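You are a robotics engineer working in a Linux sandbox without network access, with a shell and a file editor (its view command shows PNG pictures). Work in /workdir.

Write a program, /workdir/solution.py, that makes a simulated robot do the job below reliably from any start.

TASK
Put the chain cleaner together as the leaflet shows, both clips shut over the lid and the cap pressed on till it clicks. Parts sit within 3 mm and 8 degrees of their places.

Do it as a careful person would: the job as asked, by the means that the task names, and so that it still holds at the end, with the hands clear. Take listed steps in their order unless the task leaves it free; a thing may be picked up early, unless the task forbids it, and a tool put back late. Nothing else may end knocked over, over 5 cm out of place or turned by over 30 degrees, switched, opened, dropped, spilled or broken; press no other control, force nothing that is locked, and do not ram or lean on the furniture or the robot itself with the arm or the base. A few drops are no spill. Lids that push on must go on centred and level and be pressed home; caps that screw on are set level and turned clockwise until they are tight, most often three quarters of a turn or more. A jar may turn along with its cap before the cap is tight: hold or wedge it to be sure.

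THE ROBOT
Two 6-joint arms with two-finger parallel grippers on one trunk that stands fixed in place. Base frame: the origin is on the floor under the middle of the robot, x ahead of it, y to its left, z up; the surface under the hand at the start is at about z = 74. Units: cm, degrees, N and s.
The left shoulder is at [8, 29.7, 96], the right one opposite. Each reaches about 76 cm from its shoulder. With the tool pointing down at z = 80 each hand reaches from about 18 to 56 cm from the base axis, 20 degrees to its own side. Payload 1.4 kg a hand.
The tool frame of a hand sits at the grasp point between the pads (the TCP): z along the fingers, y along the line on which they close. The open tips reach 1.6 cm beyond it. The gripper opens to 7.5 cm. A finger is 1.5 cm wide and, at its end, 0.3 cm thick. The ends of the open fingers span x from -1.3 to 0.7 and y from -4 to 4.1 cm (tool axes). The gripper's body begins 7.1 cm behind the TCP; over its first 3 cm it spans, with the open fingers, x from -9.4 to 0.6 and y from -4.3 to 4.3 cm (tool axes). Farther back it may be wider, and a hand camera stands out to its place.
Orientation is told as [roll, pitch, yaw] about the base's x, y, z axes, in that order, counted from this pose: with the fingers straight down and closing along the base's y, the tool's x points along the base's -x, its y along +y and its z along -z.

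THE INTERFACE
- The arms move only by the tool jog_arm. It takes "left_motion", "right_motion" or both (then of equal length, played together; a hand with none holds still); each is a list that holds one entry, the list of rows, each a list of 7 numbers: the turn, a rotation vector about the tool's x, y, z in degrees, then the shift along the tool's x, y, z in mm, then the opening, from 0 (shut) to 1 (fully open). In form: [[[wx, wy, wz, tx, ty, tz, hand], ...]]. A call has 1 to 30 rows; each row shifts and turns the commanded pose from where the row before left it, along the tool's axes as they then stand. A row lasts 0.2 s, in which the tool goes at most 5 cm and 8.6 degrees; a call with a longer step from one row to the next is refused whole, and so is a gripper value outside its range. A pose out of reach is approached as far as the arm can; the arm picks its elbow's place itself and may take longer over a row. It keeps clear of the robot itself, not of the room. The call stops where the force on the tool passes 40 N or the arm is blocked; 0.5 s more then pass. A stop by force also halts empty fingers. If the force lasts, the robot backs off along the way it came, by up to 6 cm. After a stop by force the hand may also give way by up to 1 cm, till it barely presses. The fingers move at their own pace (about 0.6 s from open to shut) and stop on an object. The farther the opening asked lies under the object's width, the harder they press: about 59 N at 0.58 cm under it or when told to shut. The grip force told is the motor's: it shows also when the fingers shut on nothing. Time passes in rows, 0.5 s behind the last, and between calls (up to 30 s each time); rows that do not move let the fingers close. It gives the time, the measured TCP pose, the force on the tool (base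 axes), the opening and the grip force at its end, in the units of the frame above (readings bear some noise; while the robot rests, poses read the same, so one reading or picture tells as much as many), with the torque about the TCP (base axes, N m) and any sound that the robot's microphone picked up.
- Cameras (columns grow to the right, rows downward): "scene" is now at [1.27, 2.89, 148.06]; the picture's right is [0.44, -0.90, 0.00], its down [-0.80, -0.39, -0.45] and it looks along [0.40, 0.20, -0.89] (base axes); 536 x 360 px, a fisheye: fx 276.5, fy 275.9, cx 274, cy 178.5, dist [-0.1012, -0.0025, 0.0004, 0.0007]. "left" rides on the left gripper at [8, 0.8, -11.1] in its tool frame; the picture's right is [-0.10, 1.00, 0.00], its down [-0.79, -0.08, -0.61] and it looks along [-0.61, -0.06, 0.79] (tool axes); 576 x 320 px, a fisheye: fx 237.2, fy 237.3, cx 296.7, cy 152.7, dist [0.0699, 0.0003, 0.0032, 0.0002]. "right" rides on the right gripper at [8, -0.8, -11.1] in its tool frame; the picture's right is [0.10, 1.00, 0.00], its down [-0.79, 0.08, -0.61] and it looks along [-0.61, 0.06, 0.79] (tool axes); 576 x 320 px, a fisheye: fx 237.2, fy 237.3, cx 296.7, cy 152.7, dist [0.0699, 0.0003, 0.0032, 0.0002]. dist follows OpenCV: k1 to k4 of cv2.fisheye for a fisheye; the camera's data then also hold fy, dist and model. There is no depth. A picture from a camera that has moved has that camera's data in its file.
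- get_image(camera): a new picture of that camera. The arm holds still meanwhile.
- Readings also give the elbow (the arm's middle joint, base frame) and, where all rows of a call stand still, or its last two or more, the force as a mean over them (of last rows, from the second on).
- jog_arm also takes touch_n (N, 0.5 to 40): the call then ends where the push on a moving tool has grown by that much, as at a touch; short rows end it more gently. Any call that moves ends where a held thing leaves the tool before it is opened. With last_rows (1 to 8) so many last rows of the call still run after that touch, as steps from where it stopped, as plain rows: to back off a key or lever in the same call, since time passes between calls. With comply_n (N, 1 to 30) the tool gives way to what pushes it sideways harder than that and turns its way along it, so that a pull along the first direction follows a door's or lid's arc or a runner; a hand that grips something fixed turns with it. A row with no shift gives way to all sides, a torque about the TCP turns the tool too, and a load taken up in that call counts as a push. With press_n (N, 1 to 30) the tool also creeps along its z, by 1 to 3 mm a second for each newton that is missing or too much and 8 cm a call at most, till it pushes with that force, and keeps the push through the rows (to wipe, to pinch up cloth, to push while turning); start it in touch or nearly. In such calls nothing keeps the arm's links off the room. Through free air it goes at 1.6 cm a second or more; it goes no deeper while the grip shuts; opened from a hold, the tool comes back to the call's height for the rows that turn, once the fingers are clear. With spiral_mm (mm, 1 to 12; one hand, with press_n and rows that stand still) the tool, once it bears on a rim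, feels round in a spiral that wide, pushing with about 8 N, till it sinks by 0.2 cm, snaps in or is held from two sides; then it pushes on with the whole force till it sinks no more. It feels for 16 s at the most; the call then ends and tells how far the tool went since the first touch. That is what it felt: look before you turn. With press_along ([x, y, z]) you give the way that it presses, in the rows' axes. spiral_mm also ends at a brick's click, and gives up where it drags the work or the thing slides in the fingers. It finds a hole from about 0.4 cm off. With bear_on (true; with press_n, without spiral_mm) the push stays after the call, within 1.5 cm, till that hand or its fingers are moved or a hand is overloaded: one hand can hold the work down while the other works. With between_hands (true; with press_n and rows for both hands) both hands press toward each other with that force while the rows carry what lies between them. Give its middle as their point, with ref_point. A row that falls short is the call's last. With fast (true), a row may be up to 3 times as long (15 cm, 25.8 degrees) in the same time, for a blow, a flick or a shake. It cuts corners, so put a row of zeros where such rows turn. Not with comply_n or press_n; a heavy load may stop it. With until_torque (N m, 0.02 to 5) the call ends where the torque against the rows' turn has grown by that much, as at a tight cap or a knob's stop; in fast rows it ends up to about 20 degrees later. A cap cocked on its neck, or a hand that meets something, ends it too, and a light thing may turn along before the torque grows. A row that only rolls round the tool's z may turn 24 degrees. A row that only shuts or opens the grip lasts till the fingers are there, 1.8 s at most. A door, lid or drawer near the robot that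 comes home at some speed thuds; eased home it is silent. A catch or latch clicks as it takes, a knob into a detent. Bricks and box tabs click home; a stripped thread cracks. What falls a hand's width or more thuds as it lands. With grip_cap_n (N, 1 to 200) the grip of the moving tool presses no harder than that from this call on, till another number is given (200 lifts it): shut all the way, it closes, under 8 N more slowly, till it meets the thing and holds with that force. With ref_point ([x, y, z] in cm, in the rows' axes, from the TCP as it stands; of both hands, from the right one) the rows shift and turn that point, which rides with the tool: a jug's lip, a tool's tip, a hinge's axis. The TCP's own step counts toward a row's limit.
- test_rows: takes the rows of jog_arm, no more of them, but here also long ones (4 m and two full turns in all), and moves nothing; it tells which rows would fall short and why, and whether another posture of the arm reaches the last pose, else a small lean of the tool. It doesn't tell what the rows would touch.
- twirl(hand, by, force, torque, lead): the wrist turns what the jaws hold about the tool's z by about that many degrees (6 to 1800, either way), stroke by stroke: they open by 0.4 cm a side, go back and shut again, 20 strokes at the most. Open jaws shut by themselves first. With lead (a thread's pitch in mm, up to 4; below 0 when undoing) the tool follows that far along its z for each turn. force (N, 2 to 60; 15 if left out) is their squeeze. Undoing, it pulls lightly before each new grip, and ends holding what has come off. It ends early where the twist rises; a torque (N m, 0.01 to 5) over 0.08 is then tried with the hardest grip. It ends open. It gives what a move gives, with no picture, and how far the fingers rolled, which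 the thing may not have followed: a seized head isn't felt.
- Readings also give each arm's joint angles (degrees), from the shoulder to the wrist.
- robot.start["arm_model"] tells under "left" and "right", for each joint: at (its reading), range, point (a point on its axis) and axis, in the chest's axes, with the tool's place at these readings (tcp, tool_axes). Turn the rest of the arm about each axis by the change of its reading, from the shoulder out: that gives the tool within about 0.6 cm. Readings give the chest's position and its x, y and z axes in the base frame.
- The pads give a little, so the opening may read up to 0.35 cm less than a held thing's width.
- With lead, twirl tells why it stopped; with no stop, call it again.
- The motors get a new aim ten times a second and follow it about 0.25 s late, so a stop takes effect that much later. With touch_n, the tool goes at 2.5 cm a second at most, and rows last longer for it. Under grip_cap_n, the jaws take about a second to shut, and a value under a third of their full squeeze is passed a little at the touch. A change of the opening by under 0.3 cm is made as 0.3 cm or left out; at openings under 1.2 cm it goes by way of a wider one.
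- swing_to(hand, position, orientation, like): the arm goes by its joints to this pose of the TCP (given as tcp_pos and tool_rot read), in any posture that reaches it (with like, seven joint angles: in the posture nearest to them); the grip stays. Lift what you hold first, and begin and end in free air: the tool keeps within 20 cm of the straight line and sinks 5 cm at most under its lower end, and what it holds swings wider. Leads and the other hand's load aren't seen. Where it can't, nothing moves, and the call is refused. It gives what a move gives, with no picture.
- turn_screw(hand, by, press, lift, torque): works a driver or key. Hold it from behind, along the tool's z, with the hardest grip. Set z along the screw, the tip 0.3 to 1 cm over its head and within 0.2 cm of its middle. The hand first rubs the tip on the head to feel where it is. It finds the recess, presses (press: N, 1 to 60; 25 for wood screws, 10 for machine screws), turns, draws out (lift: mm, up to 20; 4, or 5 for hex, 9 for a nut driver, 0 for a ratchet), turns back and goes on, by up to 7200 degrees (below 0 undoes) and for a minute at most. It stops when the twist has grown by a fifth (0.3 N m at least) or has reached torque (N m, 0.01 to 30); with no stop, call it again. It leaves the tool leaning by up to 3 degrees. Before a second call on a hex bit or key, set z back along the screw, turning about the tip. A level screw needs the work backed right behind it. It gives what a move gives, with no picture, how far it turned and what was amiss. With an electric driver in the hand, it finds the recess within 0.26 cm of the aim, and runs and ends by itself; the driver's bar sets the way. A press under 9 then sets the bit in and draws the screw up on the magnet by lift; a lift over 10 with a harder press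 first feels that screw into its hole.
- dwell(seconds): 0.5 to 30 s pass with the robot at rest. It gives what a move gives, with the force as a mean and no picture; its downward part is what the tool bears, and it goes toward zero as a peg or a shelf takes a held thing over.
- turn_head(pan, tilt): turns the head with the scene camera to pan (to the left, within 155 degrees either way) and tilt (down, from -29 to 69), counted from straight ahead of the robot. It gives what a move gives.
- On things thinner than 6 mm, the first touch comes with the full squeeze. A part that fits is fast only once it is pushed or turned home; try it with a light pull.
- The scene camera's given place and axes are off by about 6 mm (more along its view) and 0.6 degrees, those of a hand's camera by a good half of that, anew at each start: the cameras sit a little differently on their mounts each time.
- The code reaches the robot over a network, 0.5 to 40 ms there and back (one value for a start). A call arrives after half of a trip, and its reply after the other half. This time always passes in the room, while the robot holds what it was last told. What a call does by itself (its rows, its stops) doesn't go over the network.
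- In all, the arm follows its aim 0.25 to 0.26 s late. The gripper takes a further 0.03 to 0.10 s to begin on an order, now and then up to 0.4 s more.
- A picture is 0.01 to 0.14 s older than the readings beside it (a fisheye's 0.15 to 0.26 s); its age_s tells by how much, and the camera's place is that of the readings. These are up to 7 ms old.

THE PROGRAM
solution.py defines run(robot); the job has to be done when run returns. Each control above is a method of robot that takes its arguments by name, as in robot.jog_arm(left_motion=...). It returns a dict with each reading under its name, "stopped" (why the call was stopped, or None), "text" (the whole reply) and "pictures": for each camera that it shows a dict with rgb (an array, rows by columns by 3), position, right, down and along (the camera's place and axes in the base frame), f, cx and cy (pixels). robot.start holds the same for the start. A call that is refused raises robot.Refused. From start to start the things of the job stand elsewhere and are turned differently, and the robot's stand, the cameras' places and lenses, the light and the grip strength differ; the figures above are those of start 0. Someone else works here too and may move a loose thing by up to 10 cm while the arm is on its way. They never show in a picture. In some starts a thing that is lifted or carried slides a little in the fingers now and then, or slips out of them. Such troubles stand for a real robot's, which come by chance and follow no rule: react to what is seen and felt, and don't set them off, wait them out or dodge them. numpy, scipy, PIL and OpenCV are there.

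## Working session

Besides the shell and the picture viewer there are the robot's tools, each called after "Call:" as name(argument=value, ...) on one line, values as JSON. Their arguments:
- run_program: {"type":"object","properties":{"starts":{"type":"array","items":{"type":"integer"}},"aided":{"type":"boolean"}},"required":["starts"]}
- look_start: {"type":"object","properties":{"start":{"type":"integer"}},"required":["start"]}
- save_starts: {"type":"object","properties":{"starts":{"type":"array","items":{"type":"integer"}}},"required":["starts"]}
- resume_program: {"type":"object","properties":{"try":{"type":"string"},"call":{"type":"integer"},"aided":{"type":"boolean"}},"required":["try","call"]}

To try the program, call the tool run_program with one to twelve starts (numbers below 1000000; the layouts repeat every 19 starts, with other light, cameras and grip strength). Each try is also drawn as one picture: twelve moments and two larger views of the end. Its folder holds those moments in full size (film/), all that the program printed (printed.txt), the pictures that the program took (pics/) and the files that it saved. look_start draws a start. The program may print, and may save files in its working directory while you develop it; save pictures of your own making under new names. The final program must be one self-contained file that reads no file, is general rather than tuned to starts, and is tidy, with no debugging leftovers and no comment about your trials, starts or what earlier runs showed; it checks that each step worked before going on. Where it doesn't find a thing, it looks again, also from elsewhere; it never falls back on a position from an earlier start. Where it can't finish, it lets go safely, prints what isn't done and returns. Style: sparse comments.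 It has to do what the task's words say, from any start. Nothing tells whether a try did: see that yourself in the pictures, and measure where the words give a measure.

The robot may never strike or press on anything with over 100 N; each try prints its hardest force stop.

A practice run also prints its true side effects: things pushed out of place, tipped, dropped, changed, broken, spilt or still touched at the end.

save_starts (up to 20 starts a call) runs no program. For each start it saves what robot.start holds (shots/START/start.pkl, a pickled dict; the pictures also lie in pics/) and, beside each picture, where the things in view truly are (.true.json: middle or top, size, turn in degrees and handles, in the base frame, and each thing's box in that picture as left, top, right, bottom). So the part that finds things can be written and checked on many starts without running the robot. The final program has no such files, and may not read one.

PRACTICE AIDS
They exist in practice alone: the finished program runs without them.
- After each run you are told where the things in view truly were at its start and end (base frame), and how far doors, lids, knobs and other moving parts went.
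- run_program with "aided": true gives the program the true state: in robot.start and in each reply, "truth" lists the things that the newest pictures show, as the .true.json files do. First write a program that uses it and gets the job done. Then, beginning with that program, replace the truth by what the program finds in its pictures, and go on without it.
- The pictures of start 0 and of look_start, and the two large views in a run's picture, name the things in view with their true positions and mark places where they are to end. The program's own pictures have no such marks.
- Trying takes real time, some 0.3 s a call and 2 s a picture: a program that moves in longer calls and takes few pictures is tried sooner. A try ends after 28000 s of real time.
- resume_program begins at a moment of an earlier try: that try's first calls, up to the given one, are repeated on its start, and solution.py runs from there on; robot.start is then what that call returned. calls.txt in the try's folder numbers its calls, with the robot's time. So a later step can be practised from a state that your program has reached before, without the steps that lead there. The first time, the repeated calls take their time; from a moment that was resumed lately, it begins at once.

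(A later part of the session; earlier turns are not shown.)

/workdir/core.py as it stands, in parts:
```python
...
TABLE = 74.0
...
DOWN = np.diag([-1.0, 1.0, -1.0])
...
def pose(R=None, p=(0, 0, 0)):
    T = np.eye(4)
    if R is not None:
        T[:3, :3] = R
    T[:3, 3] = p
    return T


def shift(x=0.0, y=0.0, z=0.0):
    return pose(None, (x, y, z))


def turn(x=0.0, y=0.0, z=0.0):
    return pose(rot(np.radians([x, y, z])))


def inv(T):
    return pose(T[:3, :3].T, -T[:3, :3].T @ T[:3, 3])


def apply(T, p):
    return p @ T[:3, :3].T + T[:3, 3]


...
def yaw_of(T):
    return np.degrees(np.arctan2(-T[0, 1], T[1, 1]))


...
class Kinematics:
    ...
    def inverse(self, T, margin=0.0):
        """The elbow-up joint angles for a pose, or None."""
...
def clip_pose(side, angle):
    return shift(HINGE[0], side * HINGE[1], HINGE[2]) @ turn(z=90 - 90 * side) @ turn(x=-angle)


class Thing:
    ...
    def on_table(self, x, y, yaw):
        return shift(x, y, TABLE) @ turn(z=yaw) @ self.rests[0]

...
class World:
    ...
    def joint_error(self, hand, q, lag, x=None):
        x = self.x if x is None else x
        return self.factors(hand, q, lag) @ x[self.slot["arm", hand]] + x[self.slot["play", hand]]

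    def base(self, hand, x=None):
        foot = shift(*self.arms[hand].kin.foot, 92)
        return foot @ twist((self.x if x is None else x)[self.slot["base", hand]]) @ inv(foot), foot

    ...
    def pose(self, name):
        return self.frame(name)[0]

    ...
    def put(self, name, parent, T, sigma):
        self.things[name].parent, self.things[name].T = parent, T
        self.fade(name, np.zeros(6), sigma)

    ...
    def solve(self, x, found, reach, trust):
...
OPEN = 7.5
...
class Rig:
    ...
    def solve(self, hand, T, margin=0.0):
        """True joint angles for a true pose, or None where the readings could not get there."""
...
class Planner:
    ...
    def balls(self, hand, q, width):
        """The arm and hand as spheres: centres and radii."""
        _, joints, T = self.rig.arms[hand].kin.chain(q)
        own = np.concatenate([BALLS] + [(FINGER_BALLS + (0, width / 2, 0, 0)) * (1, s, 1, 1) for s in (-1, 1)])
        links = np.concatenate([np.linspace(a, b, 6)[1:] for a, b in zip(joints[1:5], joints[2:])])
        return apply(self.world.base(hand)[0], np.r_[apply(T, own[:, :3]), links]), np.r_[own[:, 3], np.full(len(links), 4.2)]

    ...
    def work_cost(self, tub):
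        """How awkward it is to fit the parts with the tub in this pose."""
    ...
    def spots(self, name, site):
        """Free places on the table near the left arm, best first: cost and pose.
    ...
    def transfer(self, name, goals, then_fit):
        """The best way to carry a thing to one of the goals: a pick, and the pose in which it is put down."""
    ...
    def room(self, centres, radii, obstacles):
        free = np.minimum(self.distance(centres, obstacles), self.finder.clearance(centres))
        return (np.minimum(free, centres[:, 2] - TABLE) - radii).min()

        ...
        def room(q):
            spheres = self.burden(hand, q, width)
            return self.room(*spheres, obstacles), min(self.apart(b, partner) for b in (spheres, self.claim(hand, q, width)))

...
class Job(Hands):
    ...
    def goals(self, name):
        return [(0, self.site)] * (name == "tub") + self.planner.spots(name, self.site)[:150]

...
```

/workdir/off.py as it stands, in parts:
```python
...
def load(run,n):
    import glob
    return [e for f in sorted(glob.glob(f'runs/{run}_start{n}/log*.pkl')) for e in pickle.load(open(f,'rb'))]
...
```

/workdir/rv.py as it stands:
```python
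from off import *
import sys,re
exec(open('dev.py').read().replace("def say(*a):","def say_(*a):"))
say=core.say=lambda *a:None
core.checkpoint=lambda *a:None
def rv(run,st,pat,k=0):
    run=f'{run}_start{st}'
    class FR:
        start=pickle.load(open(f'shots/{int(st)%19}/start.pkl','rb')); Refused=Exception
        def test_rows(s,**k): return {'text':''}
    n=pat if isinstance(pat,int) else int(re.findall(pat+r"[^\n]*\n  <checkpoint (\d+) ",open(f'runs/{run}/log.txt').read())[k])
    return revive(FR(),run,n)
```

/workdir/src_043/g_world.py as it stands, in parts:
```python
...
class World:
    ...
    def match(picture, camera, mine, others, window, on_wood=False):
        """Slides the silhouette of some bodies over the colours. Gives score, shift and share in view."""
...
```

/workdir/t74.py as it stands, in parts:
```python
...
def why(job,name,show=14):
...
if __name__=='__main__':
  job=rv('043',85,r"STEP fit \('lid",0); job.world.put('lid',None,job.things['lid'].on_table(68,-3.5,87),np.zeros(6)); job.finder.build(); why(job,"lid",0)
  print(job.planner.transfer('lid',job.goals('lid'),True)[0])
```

```bash
cd /workdir && cat src/h_rig.py
```

```text
# ---------------------------------------------------------------- moving and looking

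PARK = np.array([-45, -5, 100, 85, 90, 0.0])
OPEN = 7.5
# How far each joint trails its command, moving down (row 0) and up (row 1) in angle.
LAG = np.array([[-0.45, -1.9, -1.0, -1.3, -1.0, -0.8], [0.45, 1.4, 0.9, 1.0, 1.0, 0.8]])
STIFFNESS = np.array([80, 80, 80, 10, 10, 10.0])  # N m / rad


class Stopped(Failed):
    """A move ended early."""


class Arm:
    def __init__(self, start, hand):
        self.kin = Kinematics(start, hand)
        self.q = self.kin.read(start, hand)
        self.aim, self.width, self.opening = self.q.copy(), start[hand + "_gripper_width"], OPEN
        self.lag, self.adrift = LAG.copy(), False


def between(A, B, step=1.0, angle=4.0):
    r, d = rotvec(A[:3, :3].T @ B[:3, :3]), B[:3, 3] - A[:3, 3]
    n = int(max(np.linalg.norm(d) / step, np.degrees(np.linalg.norm(r)) / angle)) + 1
    return [pose(A[:3, :3] @ rot(r * t), A[:3, 3] + d * t) for t in np.arange(1, n + 1) / n]


def rows_through(poses, opening):
    steps = [inv(a) @ b for a, b in zip(poses, poses[1:])]
    return [[*map(float, np.r_[np.degrees(rotvec(s[:3, :3])), 10 * s[:3, 3]]), opening / OPEN] for s in steps]


class Rig:
    def __init__(self, robot):
        self.robot = robot
        self.arms = {hand: Arm(robot.start, hand) for hand in HANDS}
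        self.world = World(self.arms)
        self.reply, self.still, self.heard = robot.start, True, ""
        for camera, data in robot.start["pictures"].items():
            self.world.picture(camera, data)

    def note(self, reply):
        self.reply = reply
        self.heard += " ".join(line for line in reply["text"].split("\n") if line.startswith("heard"))
        for hand, arm in self.arms.items():
            q = arm.kin.read(reply, hand)
            self.world.arm_moved(hand, np.maximum(np.abs(q - arm.q) - 0.06, 0), 0)
            arm.q, arm.width = q, reply[hand + "_gripper_width"]

    def reset_command(self, hand):
        """After a stop the arm's command is unknown. A swing to where it stands makes it known again."""
        arm, q = self.arms[hand], self.arms[hand].q
        position, orientation, like = (list(self.reply[hand + key]) for key in ("_tcp_pos", "_tool_rot", "_joint angles"))
        try:
            self.note(self.robot.swing_to(hand=hand, position=position, orientation=orientation, like=like))
            arm.aim, arm.adrift = q, False
        except self.robot.Refused:
            arm.adrift = True

    def send(self, hand, aims, opening=None, pause=0, **options):
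        """Plays joint commands as rows of tool steps."""
        arm = self.arms[hand]
        if arm.adrift:
            self.reset_command(hand)
        arm.opening = arm.opening if opening is None else float(np.clip(opening, 0, OPEN))
        aims = np.clip([arm.aim] + list(aims), arm.kin.low + 0.7, arm.kin.high - 0.7)
        poses = [arm.kin.forward(arm.aim)]
        for aim in aims[1:]:
            poses += between(poses[-1], arm.kin.forward(aim), 4.5, 8)
        rows = rows_through(poses + poses[-1:] * pause, arm.opening)
        self.world.arm_moved(hand, 0, np.abs(np.diff(aims, axis=0)).sum(0))
        before, arm.aim, self.still = arm.aim, aims[-1], pause >= 2
        for i in range(0, len(rows), 30):
            try:
                self.note(self.robot.jog_arm(**{hand + "_motion": [rows[i:i + 30]]}, **options))
            except self.robot.Refused as reason:
                arm.aim, arm.adrift = (before, arm.adrift) if i == 0 else (arm.q.copy(), True)
                raise Stopped(f"a move of the {hand} arm was refused: {reason}")
            if self.reply["stopped"] or "out of reach" in self.reply["text"]:
                arm.aim, arm.adrift, self.still = arm.q.copy(), True, False
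                raise Stopped(f"the {hand} arm stopped: {self.reply['stopped'] or 'out of reach'}")

    def joints(self, hand):
        """True joint angles as far as they are known."""
        arm = self.arms[hand]
        return arm.q + self.world.joint_error(hand, arm.q, arm.aim - arm.q)

    def solve(self, hand, T, margin=0.0):
        """True joint angles for a true pose, or None where the readings could not get there."""
        kin = self.arms[hand].kin
        q = kin.inverse(inv(self.world.base(hand)[0]) @ T, -12)
        if q is None:
            return None
        read = q - self.world.joint_error(hand, q, np.zeros(6))
        free = (read > kin.low + 1.5 + margin) & (read < kin.high - 1.5 - margin)
        return q if free.all() and 23 + 2 * margin < read[2] < 168 - margin and read[0] < 80 - margin else None

    def hindrance(self, hand, path, opening):
        """Asks what would stop the arm along a path: nothing, the other arm or something else."""
        arm = self.arms[hand]
        path = [path[i] for i in np.unique(np.linspace(0, len(path) - 1, 29).round().astype(int))]
        aims = [arm.aim] + [q - self.world.joint_error(hand, q, np.zeros(6)) + (0.5, 0, 1.5, 0, 0, 0) for q in path]
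        try:
            reply = self.robot.test_rows(**{hand + "_motion": [rows_through([arm.kin.forward(q) for q in aims], opening)]})
        except self.robot.Refused:
            return "refused"
        return None if "fall short" not in reply["text"] else "arm" if "the other arm" in reply["text"] else "body"

    def follow(self, hand, path, opening=None, free=True, least=0.1, **options):
        """Leads the true joints along a path. Each command runs ahead by the joint's friction, and
        comes back at the end, so that the joint does not creep on."""
        arm = self.arms[hand]
        at, aim, aims = self.joints(hand), arm.aim.copy(), []
        way, moved = np.zeros(6, int), np.zeros(6, bool)

        def command(q, lag):
            return q - self.world.joint_error(hand, q, lag) + lag

        for q in path:
            go = np.abs(q - at) > least
            way, at, moved = np.where(go, q > at, way), np.where(go, q, at), moved | go
            aim = np.where(go, command(at, arm.lag[way, np.arange(6)]), aim)
            aims.append(aim)
        self.send(hand, aims + [aim] * 3 + [np.where(moved, command(at, arm.lag.mean(0)), aim)], opening, 1, **options)
        self.still = True
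        if free:
            arm.lag[way, np.arange(6)] += 0.25 * moved * np.clip(at - self.joints(hand), -0.6, 0.6)
            arm.lag = np.clip(arm.lag, LAG - 0.9, LAG + 0.9)

    def bear_down(self, hand, force, local):
        """Pushes straight down with a point on the tool, by commanding the joints past where they are."""
        arm = self.arms[hand]
        point = apply(arm.kin.forward(arm.q), np.array(local))
        give = np.degrees(arm.kin.jacobian(arm.q, point)[2] * -force * 1.8 / np.pi / STIFFNESS)
        aim = arm.q + give + arm.lag.mean(0) + np.clip(give, -1, 1) * (arm.lag[1] - arm.lag[0]) / 2
        self.send(hand, np.linspace(arm.aim, aim, 5)[1:], pause=4)

    def straight(self, hand, poses, step):
        """Joint angles along straight lines through the poses."""
        poses, goals = poses[:1], poses[1:]
        for goal in goals:
            poses += between(poses[-1], goal, step, 4 * step)
        path = [self.solve(hand, T, -1) for T in poses[1:]]
        if path[-1] is None:
            raise Failed(f"the {hand} hand cannot reach there")
        return [q for q in path if q is not None]

    def line(self, hand, goals, step=0.8, **options):
        self.follow(hand, self.straight(hand, [self.world.pose(hand)] + goals, step), **options)

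    def tool_at(self, hand, q):
        return self.world.base(hand)[0] @ self.arms[hand].kin.forward(q)

    def joint_path(self, hand, goals, ease=0.5):
        """Joint angles, a row apart, from goal to goal."""
        kin, path = self.arms[hand].kin, [self.joints(hand)]
        for goal in goals:
            start = path[-1]
            n = int(1.3 * max(len(between(kin.forward(start), kin.forward(goal), 3.0, 7)), np.abs(goal - start).max() / 7)) + 1
            t = np.arange(1, n + 1) / n
            path += list(start + np.outer(t - ease * np.sin(2 * np.pi * t) / (2 * np.pi), goal - start))
        return path[1:]

    def grip(self, hand, opening, force=None):
        options = {} if force is None else {"grip_cap_n": force}
        self.send(hand, [], opening, pause=4 if force is None else 8, **options)

    def turn_head(self, pan, tilt):
        self.note(self.robot.turn_head(pan=pan, tilt=tilt))
        self.still = False

    def look(self, camera):
        if not self.still:
            self.note(self.robot.dwell(seconds=0.5))
            self.still = True
        return self.world.picture(camera, self.robot.get_image(camera=camera)["pictures"][camera])
```

```bash
cd /workdir && export OMP_NUM_THREADS=1 OPENBLAS_NUM_THREADS=1; grep -n "lid" runs/045_start91/log.txt | cut -c1-130 | head -40; cat > t77.py <<'E'
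from t74 import *
job=rv('045',91,r"STEP fit \('lid",0); job.world.put('lid',None,job.things['lid'].on_table(67.9,-9.3,-78),np.zeros(6)); why(job,"lid",30)
print(job.planner.transfer('lid',job.goals('lid'),True)[0])
E
python3 t77.py
```

```text
24:      identify lid [68.8 -9.2] 105 0.88 1.88 
26:      [32] l tub 0.98 lid 0.93 cap 0.93 err [-2.6  8.5 -0. ] 1.3
256:STEP fit ('lid',) 0
258:    LOST lid
259:  FAILED the lid is out of reach
261:STEP fit ('lid',) 1
264:      identify lid [67.7 -8.5] 110 0.8 1.83 
265:    LOST lid
266:  FAILED the lid is out of reach
268:STEP fit ('lid',) 2
271:      identify lid [68.4 -8.6] 105 0.78 1.81 
272:    LOST lid
273:  FAILED the lid is out of reach
275:STEP fit ('lid',) 3
278:      identify lid [67.3 -8.5] 100 0.81 1.79 
279:    LOST lid
280:  FAILED the lid is out of reach
282:STEP fit ('lid',) 4
285:      identify lid [67.6 -8.6] 105 0.7 1.73 
286:    LOST lid
287:  FAILED the lid is out of reach
289:STEP fit ('lid',) 5
293:      identify lid [68.2 -8.4] 102 0.52 1.49 
294:    LOST lid
295:  FAILED the lid is out of reach
297:STEP fit ('lid',) 6
300:      identify lid [67.7 -8.3] 105 0.9 1.93 
301:    LOST lid
302:  FAILED the lid is out of reach
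304:STEP fit ('lid',) 7
307:      identify lid [68.  -8.6] 100 0.91 1.91 
308:    LOST lid
309:  FAILED the lid is out of reach
311:STEP fit ('lid',) 8
314:      identify lid [67.6 -8.4] 108 0.83 1.84 
315:    LOST lid
316:  FAILED the lid is out of reach
320:NOT DONE ['lid', 'back clip', 'front clip', 'cap'] the lid is out of reach
321:VERDICT (array([37. , 17.1, 76.4]), -21.0, 0) magnet (array([0.4, 0.1, 0.5]), 0) sponge (array([0.7, 0.9, 0.5]), 0) brush 1 (a
[67.9 -9.3 74. ] -78.0
left 73.32725346008809 [-0.3  0.9 -1.   2.7  2.  -1.4 -0.   0.1  0.7] []
1 30 64 [29.1 88.9 24.5  3.9] [29.6 88.3 24.8  0.1] cam -0.8 fine 9.0 coarse 3.8 clutter 9.5 False inf
1 30 68 [28.8 84.6 37.1 -8.4] [ 29.3  83.9  37.4 -12.3] cam -1.8 fine 9.0 coarse 3.8 clutter 10.0 True inf
1 30 72 [ 28.6  83.3  43.7 -17.8] [ 29.1  82.6  44.  -21.7] cam -2.9 fine 9.0 coarse 3.8 clutter 10.2 True inf
1 45 64 [32.6 83.9 35.3 -3. ] [33.1 83.2 35.6 -6.9] cam -0.8 fine 9.0 coarse 3.8 clutter 10.4 True inf
1 45 68 [ 32.6  81.5  43.9 -13.1] [ 33.1  80.8  44.2 -17.1] cam -1.8 fine 9.0 coarse 3.8 clutter 10.5 True inf
1 45 72 [ 32.6  80.7  49.3 -21.8] [ 33.1  80.   49.7 -25.8] cam -2.9 fine 9.0 coarse 3.8 clutter 10.5 True inf
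1 60 64 [36.1 88.3 25.8  3.4] [36.6 87.6 26.1 -0.5] cam -0.8 fine 9.0 coarse 3.8 clutter 10.3 False inf
1 60 68 [36.3 84.2 37.8 -8.6] [ 36.8  83.5  38.1 -12.5] cam -1.8 fine 9.0 coarse 3.8 clutter 10.3 True inf
1 60 72 [ 36.5  82.9  44.2 -17.9] [ 37.   82.2  44.5 -21.9] cam -2.9 fine 9.0 coarse 3.8 clutter 10.4 True inf
right 65.26627076829196 [ 0.   0.1  0.3 -1.6 -2.9  0.3 -0.   0.1  0.2] [np.float64(2.6), np.float64(2.6), np.float64(2.7), np.float64(2.8), np.float64(2.8), np.float64(2.8), np.float64(3.1), np.float64(3.2)]
1 45 60 [29.  88.5 17.9 35.3] [28.8 88.6 17.  36.4] cam 0.3 fine 9.0 coarse 3.8 clutter 9.8 False inf
1 45 64 [29.7 82.1 34.1 21.5] [29.6 82.2 33.2 22.7] cam -0.8 fine 9.0 coarse 3.8 clutter 10.4 True inf
1 45 68 [30.4 80.  41.7 11.4] [30.3 80.1 40.8 12.5] cam -1.8 fine 9.0 coarse 3.8 clutter 10.5 True inf
1 45 72 [31.1 79.3 47.1  1.3] [30.9 79.3 46.2  2.5] cam -2.9 fine 9.0 coarse 3.8 clutter 10.5 True inf
1 60 46 [24.5 84.9 18.7 39.7] [24.3 85.  17.8 40.9] cam 4.1 fine 9.0 coarse 3.8 clutter 8.3 False inf
1 60 50 [25.2 76.1 38.9 24.7] [25.  76.2 38.  25.9] cam 3.0 fine 9.0 coarse 3.8 clutter 8.9 True 1.7
1 60 56 [26.2 71.5 52.2 10.2] [26.1 71.6 51.3 11.4] cam 1.4 fine 9.0 coarse 3.8 clutter 10.0 True 2.0
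1 60 60 [26.9 70.  58.5  1.5] [26.7 70.1 57.6  2.6] cam 0.3 fine 9.0 coarse 3.8 clutter 10.3 True 3.3
1 60 64 [27.5 69.4 63.4 -7.1] [27.4 69.5 62.5 -6. ] cam -0.8 fine 9.0 coarse 3.8 clutter 10.3 True inf
1 60 68 [ 28.1  69.4  67.3 -15.6] [ 28.   69.5  66.4 -14.5] cam -1.8 fine 9.0 coarse 3.8 clutter 10.1 True inf
1 60 72 [ 28.7  70.1  70.2 -24.1] [ 28.5  70.2  69.4 -23. ] cam -2.9 fine 9.0 coarse 3.8 clutter 10.1 True inf
1 75 46 [22.3 71.9 46.3 19.4] [22.2 71.9 45.4 20.6] cam 4.1 fine 9.0 coarse 3.8 clutter 8.9 True 1.2
1 75 50 [22.8 68.5 55.7  9.5] [22.6 68.5 54.8 10.6] cam 3.0 fine 9.0 coarse 3.8 clutter 8.9 True 1.3
1 75 56 [23.5 65.6 66.  -3.9] [23.3 65.7 65.1 -2.8] cam 1.4 fine 9.0 coarse 3.8 clutter 8.6 True 1.7
1 75 60 [ 24.   64.7  71.3 -12.4] [ 23.8  64.8  70.4 -11.3] cam 0.3 fine 9.0 coarse 3.8 clutter 8.4 True 3.1
1 75 64 [ 24.4  64.5  75.6 -20.6] [ 24.2  64.6  74.7 -19.5] cam -0.8 fine 9.0 coarse 3.8 clutter 8.3 True inf
1 75 68 [ 24.8  64.9  79.  -28.6] [ 24.6  65.   78.1 -27.5] cam -1.8 fine 9.0 coarse 3.8 clutter 8.2 True inf
1 75 72 [ 25.2  65.9  81.6 -36.5] [ 25.   66.   80.7 -35.4] cam -2.9 fine 9.0 coarse 3.8 clutter 7.3 True inf
1 90 40 [19.6 77.  33.1 30.8] [19.4 77.1 32.2 31.9] cam 5.7 fine 9.0 coarse 3.8 clutter 7.2 False inf
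1 90 46 [19.9 68.7 53.3 12.9] [19.7 68.7 52.4 14. ] cam 4.1 fine 9.0 coarse 3.8 clutter 7.1 True 1.1
1 90 50 [20.  65.8 61.9  3.3] [19.8 65.8 61.   4.4] cam 3.0 fine 9.0 coarse 3.8 clutter 7.1 True 1.3
1 90 56 [ 20.2  63.3  71.6 -10. ] [20.1 63.4 70.7 -8.9] cam 1.4 fine 9.0 coarse 3.8 clutter 6.7 True 1.6
1 90 60 [ 20.4  62.6  76.7 -18.4] [ 20.2  62.7  75.8 -17.3] cam 0.3 fine 9.0 coarse 3.8 clutter 6.4 True 3.0
1 90 64 [ 20.5  62.5  80.8 -26.5] [ 20.4  62.6  80.  -25.4] cam -0.8 fine 9.0 coarse 3.8 clutter 6.1 True inf
1 90 68 [ 20.7  63.1  84.1 -34.3] [ 20.5  63.1  83.3 -33.2] cam -1.8 fine 9.0 coarse 3.8 clutter 5.8 True inf
1 90 72 [ 20.8  64.1  86.7 -41.9] [ 20.6  64.2  85.8 -40.8] cam -2.9 fine 9.0 coarse 3.8 clutter 5.6 True inf
1 105 40 [17.5 77.3 32.5 31.2] [17.3 77.4 31.5 32.4] cam 5.7 fine 9.0 coarse 3.8 clutter 3.6 False inf
1 105 46 [17.2 68.9 53.  13.2] [17.1 68.9 52.1 14.3] cam 4.1 fine 9.0 coarse 3.8 clutter 3.4 True 1.1
1 105 50 [17.1 65.9 61.6  3.5] [16.9 66.  60.7  4.7] cam 3.1 fine 9.0 coarse 3.8 clutter 3.3 True 1.3
inf
```

```bash
cd /workdir && export OMP_NUM_THREADS=1 OPENBLAS_NUM_THREADS=1; cat > t77.py <<'E'
from t74 import *
import time
job=rv('045',91,r"STEP fit \('lid",0); job.world.put('lid',None,job.things['lid'].on_table(67.9,-9.3,-78),np.zeros(6))
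P=job.planner; t=time.time(); sp=P.spots('lid',job.site); print(len(sp),time.time()-t)
print(sorted({(float(T[0,3]),float(T[1,3])) for c,T in sp[:150]}), sp[149][0])
for n in (150,300,len(sp)):
    t=time.time(); r=P.transfer('lid',sp[:n],True); print(n,r[0],None if r[2] is None else (r[2][:2,3],yaw_of(r[2])),time.time()-t)
E
python3 t77.py
```

```text
609 1.4954712390899658
[(34.0, 41.0), (34.0, 43.5), (34.0, 46.0), (34.0, 48.5), (34.0, 51.0), (34.0, 53.5), (36.5, 38.5), (36.5, 41.0), (36.5, 43.5), (36.5, 46.0), (36.5, 48.5), (36.5, 51.0), (36.5, 53.5), (39.0, 33.5), (39.0, 36.0), (39.0, 38.5), (39.0, 41.0), (39.0, 43.5), (39.0, 46.0), (39.0, 48.5), (39.0, 51.0), (39.0, 53.5), (41.5, 31.0), (41.5, 33.5), (41.5, 36.0), (41.5, 38.5), (41.5, 41.0), (41.5, 43.5), (41.5, 46.0), (41.5, 48.5), (41.5, 51.0), (41.5, 53.5), (44.0, 31.0), (44.0, 33.5), (44.0, 36.0), (44.0, 38.5), (44.0, 41.0), (44.0, 43.5), (44.0, 46.0), (44.0, 48.5), (44.0, 51.0), (46.5, 28.5), (46.5, 31.0), (46.5, 33.5), (46.5, 36.0), (49.0, 28.5), (49.0, 31.0)] 0.605944664277965
150 inf None 0.4157130718231201
300 4.273672832427937 (array([39.,  1.]), np.float64(-0.0)) 1.2950751781463623
609 4.273672832427937 (array([39.,  1.]), np.float64(-0.0)) 1.8322112560272217
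```

```bash
cd /workdir && export OMP_NUM_THREADS=1 OPENBLAS_NUM_THREADS=1; sed -n 305,320p runs/045_start102/log.txt | cut -c1-200; cat > t78.py <<'E'
from t74 import *
job=rv('045',102,r"STEP shut_clip",0); w=job.world; P=job.planner; rig=job.rig; kin=rig.arms['left'].kin
print(kin.low,kin.high,kin.foot,w.x[w.slot['arm','left']][:9])
def lip(tub,side,pitch,angle, lean, out=0.0, back=0.0):
    point, slant = apply(clip_pose(side, angle), np.array([0, 0.6, 2.26])), turn(x=-side * lean) @ turn(y=-pitch * lean)
    return tub @ shift(1.3, *point[1:]) @ slant @ pose(DOWN) @ shift(0, side * out, -back) @ inv(shift(0, side * OPEN / 2, 1.1))
tub=w.pose('tub'); o=tub[:2,3]-kin.foot; print(tub[:2,3],yaw_of(tub),np.linalg.norm(o),np.degrees(np.arctan2(o[1],o[0])),P.work_cost(tub))
for side in (1,-1):
  for lean in (48,40):
    for pitch in (0,.2,.4,.6,.8):
        T=lip(tub,side,pitch,80,lean,.5); q=kin.inverse(inv(w.base('left')[0])@T,-30)
        print(side,lean,pitch,q, None if q is None else q-w.joint_error('left',q,np.zeros(6)), None if q is None else round(P.room(*P.balls('left',q,OPEN),[]),1))
print('cost by azimuth, radius')
for a in range(-44,-10,4):
    print(a,[ (round(float(P.work_cost(T)),1), sum(rig.solve('left',lip(T,1,p,80,48,.5)) is not None for p in (0,.2,.4,.6))) for T in [shift(*kin.foot, TABLE) @ turn(z=a) @ shift(x=r) for r in np.arange(27,40,1.5)]])
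E
python3 t78.py
```

```text
      [467] r lid 0.89 tub 0.94 rel.err [-0.1  0.1  0. ] 0.2 true [ 0.2 -0.4 -0. ] y0 t0
    PRESS 20 [0.2, 0.2, 25.7] [ 2.7  1.3 -4.8] 
      [480] l lid 0.77 tub 0.60 rel.err [-0.7 -0.4  0.8] 0.0 true [ 1.   0.3 -0. ] y0 t0
      [481] r lid 0.90 tub 0.92 rel.err [-0.9 -0.5 -0.4] 0.1 true [ 1.   0.3 -0. ] y0 t0
    SEATED lid [-0.  -0.4 -0.4] 1.0 0.9
STEP shut_clip (1,) 0
  <checkpoint 481 >
    pitch {0: 0.5, 0.2: 0.3, 0.4: 0.09999999999999998, 0.6: -0.09999999999999998}
  FAILED the left hand cannot reach there
  <checkpoint 483 failed>
STEP shut_clip (1,) 1
  <checkpoint 485 >
    pitch {0: 0.5, 0.2: 0.3, 0.4: 0.09999999999999998, 0.6: -0.09999999999999998}
  FAILED the left hand cannot reach there
  <checkpoint 485 failed>
STEP shut_clip (1,) 2
[-148.  -88.    2.  -88.    2. -118.] [173. 118. 175.  88. 178. 118.] [ 6. 30.] [ 0.5 -0.3 -0.3 -1.7 -2.3  2.8  0.   0.   0.6]
[35.9  5.1] -40.84737081463823 38.92711483470282 -39.80022642553817 2.7283307953101756
1 48 0 None None None
1 48 0.2 [ 18.9  57.   74.3  59.2  41.6 -22.4] [ 18.4  56.8  74.5  61.2  43.9 -25.3] 1.9
1 48 0.4 [ 17.4  48.2  91.5  38.5  38.7 -13.9] [ 16.8  47.9  91.7  40.3  41.1 -16.8] 1.9
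1 48 0.6 [ 16.2  41.3 107.   16.   37.1  -3.6] [ 15.6  41.1 107.2  17.6  39.4  -6.5] 1.9
1 48 0.8 [ 15.4  36.9 120.8  -8.4  37.1   7.9] [ 14.8  36.7 121.   -7.   39.5   5. ] 1.9
1 40 0 None None None
1 40 0.2 [ 21.7  53.5  77.5  55.1  49.2 -18.4] [ 21.2  53.2  77.7  57.   51.5 -21.3] 2.0
1 40 0.4 [ 20.5  46.3  91.1  39.4  47.1 -13.1] [ 20.   46.   91.3  41.2  49.4 -16. ] 2.0
1 40 0.6 [ 19.5  40.3 103.5  23.   45.5  -7. ] [ 18.9  40.1 103.7  24.6  47.8  -9.9] 2.0
1 40 0.8 [ 18.7  35.7 114.9   5.7  44.7  -0.1] [ 18.1  35.6 115.1   7.1  47.1  -3. ] 2.0
-1 48 0 None None None
-1 48 0.2 [ 61.6  55.4  76.7  56.6 137.6  20.4] [ 61.1  55.1  77.   58.5 139.9  17.5] 1.9
-1 48 0.4 [ 63.1  46.7  93.6  36.  140.2  12. ] [ 62.6  46.5  93.8  37.8 142.6   9.1] 1.5
-1 48 0.6 [ 64.2  40.  108.7  13.8 141.6   2. ] [ 63.7  39.8 109.   15.4 144.   -0.9] 1.9
-1 48 0.8 [ 64.9  35.8 122.3 -10.1 141.3  -9. ] [ 64.4  35.7 122.5  -8.7 143.7 -11.9] 1.9
-1 40 0 None None None
-1 40 0.2 [ 58.8  52.1  79.4  53.1 129.9  16.7] [ 58.2  51.8  79.6  55.  132.3  13.8] 2.0
-1 40 0.4 [ 59.9  45.   92.9  37.5 131.9  11.5] [ 59.4  44.7  93.1  39.2 134.2   8.6] 2.0
-1 40 0.6 [ 60.9  39.1 105.1  21.2 133.2   5.5] [ 60.3  38.9 105.3  22.8 135.6   2.6] 2.0
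-1 40 0.8 [ 61.6  34.7 116.3   4.  133.8  -1.2] [ 61.1  34.5 116.6   5.5 136.1  -4.1] 2.0
cost by azimuth, radius
-44 [(53.8, 4), (50.3, 4), (46.9, 4), (43.7, 4), (38.6, 4), (31.3, 4), (24.6, 4), (19.8, 4), (14.1, 4)]
-40 [(49.5, 4), (45.8, 4), (42.0, 4), (33.9, 4), (25.9, 4), (14.1, 4), (7.6, 4), (4.5, 4), (2.8, 4)]
-36 [(45.6, 4), (39.4, 4), (30.8, 4), (20.1, 4), (10.0, 4), (5.7, 4), (2.4, 4), (1.7, 4), (2.3, 4)]
-32 [(38.8, 4), (29.5, 4), (16.5, 4), (8.6, 4), (4.9, 4), (1.3, 4), (0.9, 4), (1.4, 4), (2.0, 4)]
-28 [(29.9, 4), (16.4, 4), (9.1, 4), (5.1, 4), (1.3, 4), (0.4, 4), (0.8, 4), (1.2, 4), (1.8, 4)]
-24 [(17.7, 4), (10.6, 4), (6.3, 4), (2.2, 4), (0.1, 4), (0.6, 4), (1.4, 4), (2.3, 4), (3.3, 4)]
-20 [(12.9, 4), (8.8, 4), (4.9, 4), (1.4, 4), (1.9, 4), (2.4, 4), (3.8, 4), (4.8, 4), (5.8, 4)]
-16 [(11.5, 4), (8.0, 4), (5.4, 4), (3.9, 4), (4.6, 4), (5.2, 4), (5.8, 4), (6.8, 4), (8.0, 4)]
-12 [(10.3, 4), (6.2, 4), (2.7, 4), (3.9, 4), (5.0, 4), (6.2, 4), (7.5, 4), (8.8, 4), (10.1, 4)]
```

```bash
cd /workdir && cat > t79.py <<'E'
import glob,re,collections
n=collections.Counter()
for f in sorted(glob.glob('runs/04[0-9]_start*/log.txt')):
    name=None; seq=[]
    def flush(end):
        global seq
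        if seq:
            n[name]+=1
            if any(a-b<.06 and b>.42 for a,b in zip(seq,seq[1:])): print(f[5:-8],name,seq,end.strip()[:50])
        seq=[]
    for l in open(f):
        if l.startswith('STEP fit'): flush(l); name=l.split("'")[1]
        m=re.match(r' +DOWN (\d+) (\S+)',l)
        if m: seq.append(float(m[2]))
        if 'SEATED' in l or 'FAILED' in l: flush(l)
print(n)
E
python3 t79.py; python3 - <<'E'
import pickle
l=pickle.load(open('/workdir/lay.pkl','rb')); print(type(l),len(l)); k=list(l)[0] if isinstance(l,dict) else 0; print(str(l[k])[:600])
E
cat off.py | head -20; sed -n 1,110p src/g_world.py
```

```text
040_start54 sponge [3.0, 2.94, 3.1, 3.11, 3.15, 3.13, 3.21] FAILED the sponge jams
040_start55 sponge [2.76, 1.54, 0.51, 0.47] SEATED sponge [-0.1  0.8  0.4] 1.1 0.9
040_start59 sponge [2.63, 1.65, 0.67, 0.66] SEATED sponge [0.2 0.5 0.1] 0.5 0.5
041_start62 paddle [0.54, 0.54, 0.12] SEATED paddle [ 0.7 -0.5 -0.8] 2.9 1.4
041_start66 sponge [2.85, 1.91, 1.13, 0.72, 0.69] SEATED sponge [0.1 0.8 0. ] 0.4 0.8
042_start73 sponge [3.08, 2.97, 3.16, 3.15, 1.69, 0.66] SEATED sponge [-0.   1.  -0.8] 0.6 1.3
043_start81 sponge [2.62, 1.45, 0.44, 0.43] SEATED sponge [-0.2  0.9 -0.1] 1.0 0.9
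043_start86 brush 1 [0.52, 0.53, 0.52, 0.52, 0.52, 0.53, 0.52] FAILED the brush 1 jams
043_start90 paddle [0.62, 0.64, 0.64, 0.56, 0.57, 0.62, 0.6] FAILED the paddle jams
045_start100 sponge [2.61, 1.63, 0.73, 0.73] SEATED sponge [0.4 0.6 0.1] 0.6 0.7
045_start102 sponge [2.61, 1.6, 0.49, 0.46] SEATED sponge [0.2 0.6 0.2] 0.2 0.7
045_start92 sponge [2.96, 2.92, 3.07, 3.12, 3.09, 3.54, 3.57, 3.78] FAILED the left hand cannot reach there
045_start93 sponge [2.88, 1.44, 0.66, 0.55, 0.55] SEATED sponge [ 0.1  0.5 -0.2] 0.4 0.6
045_start99 paddle [0.56, 0.67, 0.03] SEATED paddle [-0.8  0.   0.5] 2.8 1.6
Counter({'sponge': 60, 'magnet': 59, 'paddle': 59, 'brush 1': 58, 'brush 2': 57, 'handle': 57, 'lid': 55, 'cap': 53})
<class 'dict'> 19
[{'name': 'blue cleaner tub', 'centre': [35.6, 14.5, 76.4], 'size': [15.0, 6.6, 4.8], 'yaw': 1.0, 'tilt': 0, 'foot_top_z': [74.0, 78.8]}, {'name': 'round magnet', 'centre': [36.9, -6.6, 75.1], 'size': [1.6, 1.6, 2.2], 'yaw': 162.0, 'tilt': 0, 'foot_top_z': [74.0, 76.2]}, {'name': 'yellow sponge', 'centre': [43.8, 22.3, 76.7], 'size': [2.0, 3.6, 5.4], 'yaw': 58.0, 'tilt': 0, 'foot_top_z': [74.0, 79.4]}, {'name': 'brush wheel', 'centre': [55.5, 6.9, 75.6], 'size': [3.3, 4.4, 3.3], 'yaw': 132.0, 'tilt': 0, 'foot_top_z': [74.0, 77.3]}, {'name': 'paddle wheel', 'centre': [41.3, 5.8, 75.6], 'size': 
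import time,pickle,sys,importlib
from core import *
import core
np.set_printoptions(precision=2,suppress=True,linewidth=190)
class A: pass
def mkworld(n):
    s=pickle.load(open(f'shots/{n%19}/start.pkl','rb')); arms={}
    for h in HANDS:
        a=A(); a.kin=Kinematics(s,h); a.q=a.kin.read(s,h); a.aim=a.q.copy(); a.width=7.5; arms[h]=a
    return World(arms)
def replay(run,n,w):
    for e in pickle.load(open(f'runs/{run}_start{n}/log.pkl','rb')):
        if e[0]=='go':
            a=w.arms[e[1]]; q=a.kin.read(e[3],e[1]); u=a.kin.inverse(e[2])
            if u is None or np.abs(u-q).max()>4: u=q
            w.arm_moved(e[1],np.abs(q-a.q),np.abs(u-a.aim)); a.q,a.aim=q,u; a.width=e[3][e[1]+'_gripper_width']
        elif e[0]=='pic': yield w.picture(e[1],e[2]),e[4]
TR={'cleaner tub':'tub','round magnet':'magnet','sponge':'sponge','brush':'brush','paddle':'paddle','cleaner lid':'lid','black handle':'handle','filler':'cap'}
def truth(lay):
    out={};b=0


# ---------------------------------------------------------------- what is where

KINDS = {"tub": "tub", "magnet": "magnet", "sponge": "sponge", "brush 1": "brush", "paddle": "paddle",
         "brush 2": "brush", "handle": "handle", "lid": "lid", "cap": "cap"}
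REST = {"brush": 1.65, "paddle": 1.65}
FALLEN = {"sponge": [shift(z=0.94) @ turn(y=90) @ shift(z=-2.69), shift(z=1.76) @ turn(x=90) @ shift(z=-2.69)],
          "brush": [shift(z=1.77) @ turn(x=46), shift(z=1.77) @ turn(x=-46)]}
FALLEN["paddle"] = FALLEN["brush"]
PERIOD = {"tub": 360, "handle": 360, "magnet": 0, "cap": 0}
PLAY = np.array([0.12, 0.1, 0.1, 0.2, 0.15, 0.15])


def spread(x, y, z, roll, pitch, yaw):
    return np.r_[x, y, z, np.radians([roll, pitch, yaw])]


def clip_pose(side, angle):
    return shift(HINGE[0], side * HINGE[1], HINGE[2]) @ turn(z=90 - 90 * side) @ turn(x=-angle)


class Thing:
    def __init__(self, name, kind):
        self.name, self.kind, self.parent, self.T = name, kind, None, None
        self.last, self.sought = None, 0  # where it was lost, and how often it has been sought since
        self.pads = self.width = self.gripped = None
        self.rests = [shift(z=REST.get(kind, 0.0))]
        self.shape(MODELS[kind])

    def shape(self, solids):
        self.solids = [(solid, np.eye(4)) for solid in solids]

    def on_table(self, x, y, yaw):
        return shift(x, y, TABLE) @ turn(z=yaw) @ self.rests[0]

    def cloud(self):
        return np.concatenate([apply(local, solid.cloud) for solid, local in self.solids])


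class World:
    """Kalman filter over the errors of arms and cameras and the poses of the things."""

    def __init__(self, arms):
        self.arms, self.things = arms, {name: Thing(name, kind) for name, kind in KINDS.items()}
        self.mounts, self.wood, self.latest, self.clips, self.calibrated = {}, {}, {}, {}, set()
        lens = np.array([0.004, 0.002, 0.6, 0.6])
        blocks = {("mount", "scene"): spread(0.6, 0.6, 0.9, 0.6, 0.6, 0.6), ("lens", "scene"): lens}
        for hand in HANDS:
            blocks["arm", hand] = np.r_[[2.0] * 6, 0.1, 0.15, 0.5, 0.08, 0.03, 0.03, 0.06, 0.06, 0.05]
            blocks["play", hand], blocks["lens", hand] = PLAY, lens
            blocks["base", hand] = spread(0.3, 0.3, 0.3, 0.4, 0.6, 0.2)
            blocks["mount", hand] = spread(0.35, 0.35, 0.5, 0.4, 0.4, 0.4)
        blocks.update({name: np.zeros(6) for name in self.things})
        ends = np.cumsum([len(b) for b in blocks.values()])
        self.slot = {key: slice(end - len(b), end) for (key, b), end in zip(blocks.items(), ends)}
        self.P = np.diag(np.concatenate(list(blocks.values())) ** 2)
        self.x = np.zeros(len(self.P))
        for hand in HANDS:
            self.x[self.slot["arm", hand]][9:] = (-0.35, -0.05, -0.03, -0.15, -0.17, -0.1)
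        self.set_clips({1: 80, -1: 80})

    def set_clips(self, angles):
        self.clips.update(angles)
        self.things["tub"].solids[1:] = [(MODELS["clip"][0], clip_pose(s, a)) for s, a in self.clips.items()]

    def factors(self, hand, q, lag):
        return np.c_[np.eye(6), np.diag(self.arms[hand].kin.gravity(q))[:, 1:4], np.diag(lag.clip(-2.5, 2.5))]

    def joint_error(self, hand, q, lag, x=None):
        x = self.x if x is None else x
        return self.factors(hand, q, lag) @ x[self.slot["arm", hand]] + x[self.slot["play", hand]]

    def base(self, hand, x=None):
        foot = shift(*self.arms[hand].kin.foot, 92)
        return foot @ twist((self.x if x is None else x)[self.slot["base", hand]]) @ inv(foot), foot

    def frame(self, name, x=None):
        """Pose of a hand or a thing, and how the state moves it."""
        x = self.x if x is None else x
        if name is None:
            return np.eye(4), np.zeros((6, len(x)))
        if name in self.things:
            thing = self.things[name]
            if thing.T is None:
                raise Moved(f"the {name} is not where it was")
            T, J = self.frame(thing.parent, x)
            T = T @ thing.T @ twist(x[self.slot[name]])
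            J[:, self.slot[name]] = adjoint(T)
            return T, J
        arm = self.arms[name]
        A = self.factors(name, arm.q, arm.aim - arm.q)
        q = arm.q + A @ x[self.slot["arm", name]] + x[self.slot["play", name]]
        base, foot = self.base(name, x)
        J = np.zeros((6, len(x)))
        J[:, self.slot["play", name]] = arm.kin.jacobian(q, np.zeros(3))
        J[:, self.slot["arm", name]] = J[:, self.slot["play", name]] @ A
        J[:, self.slot["base", name]] = adjoint(foot)
        return base @ arm.kin.forward(q), J

    def pose(self, name):
        return self.frame(name)[0]

    def known(self, name):
        return name not in self.things or self.things[name].T is not None and self.known(self.things[name].parent)

    def root(self, name):
        """The hand or the loose thing that a thing rides with."""
        while name in self.things and self.things[name].parent is not None:
            name = self.things[name].parent
```

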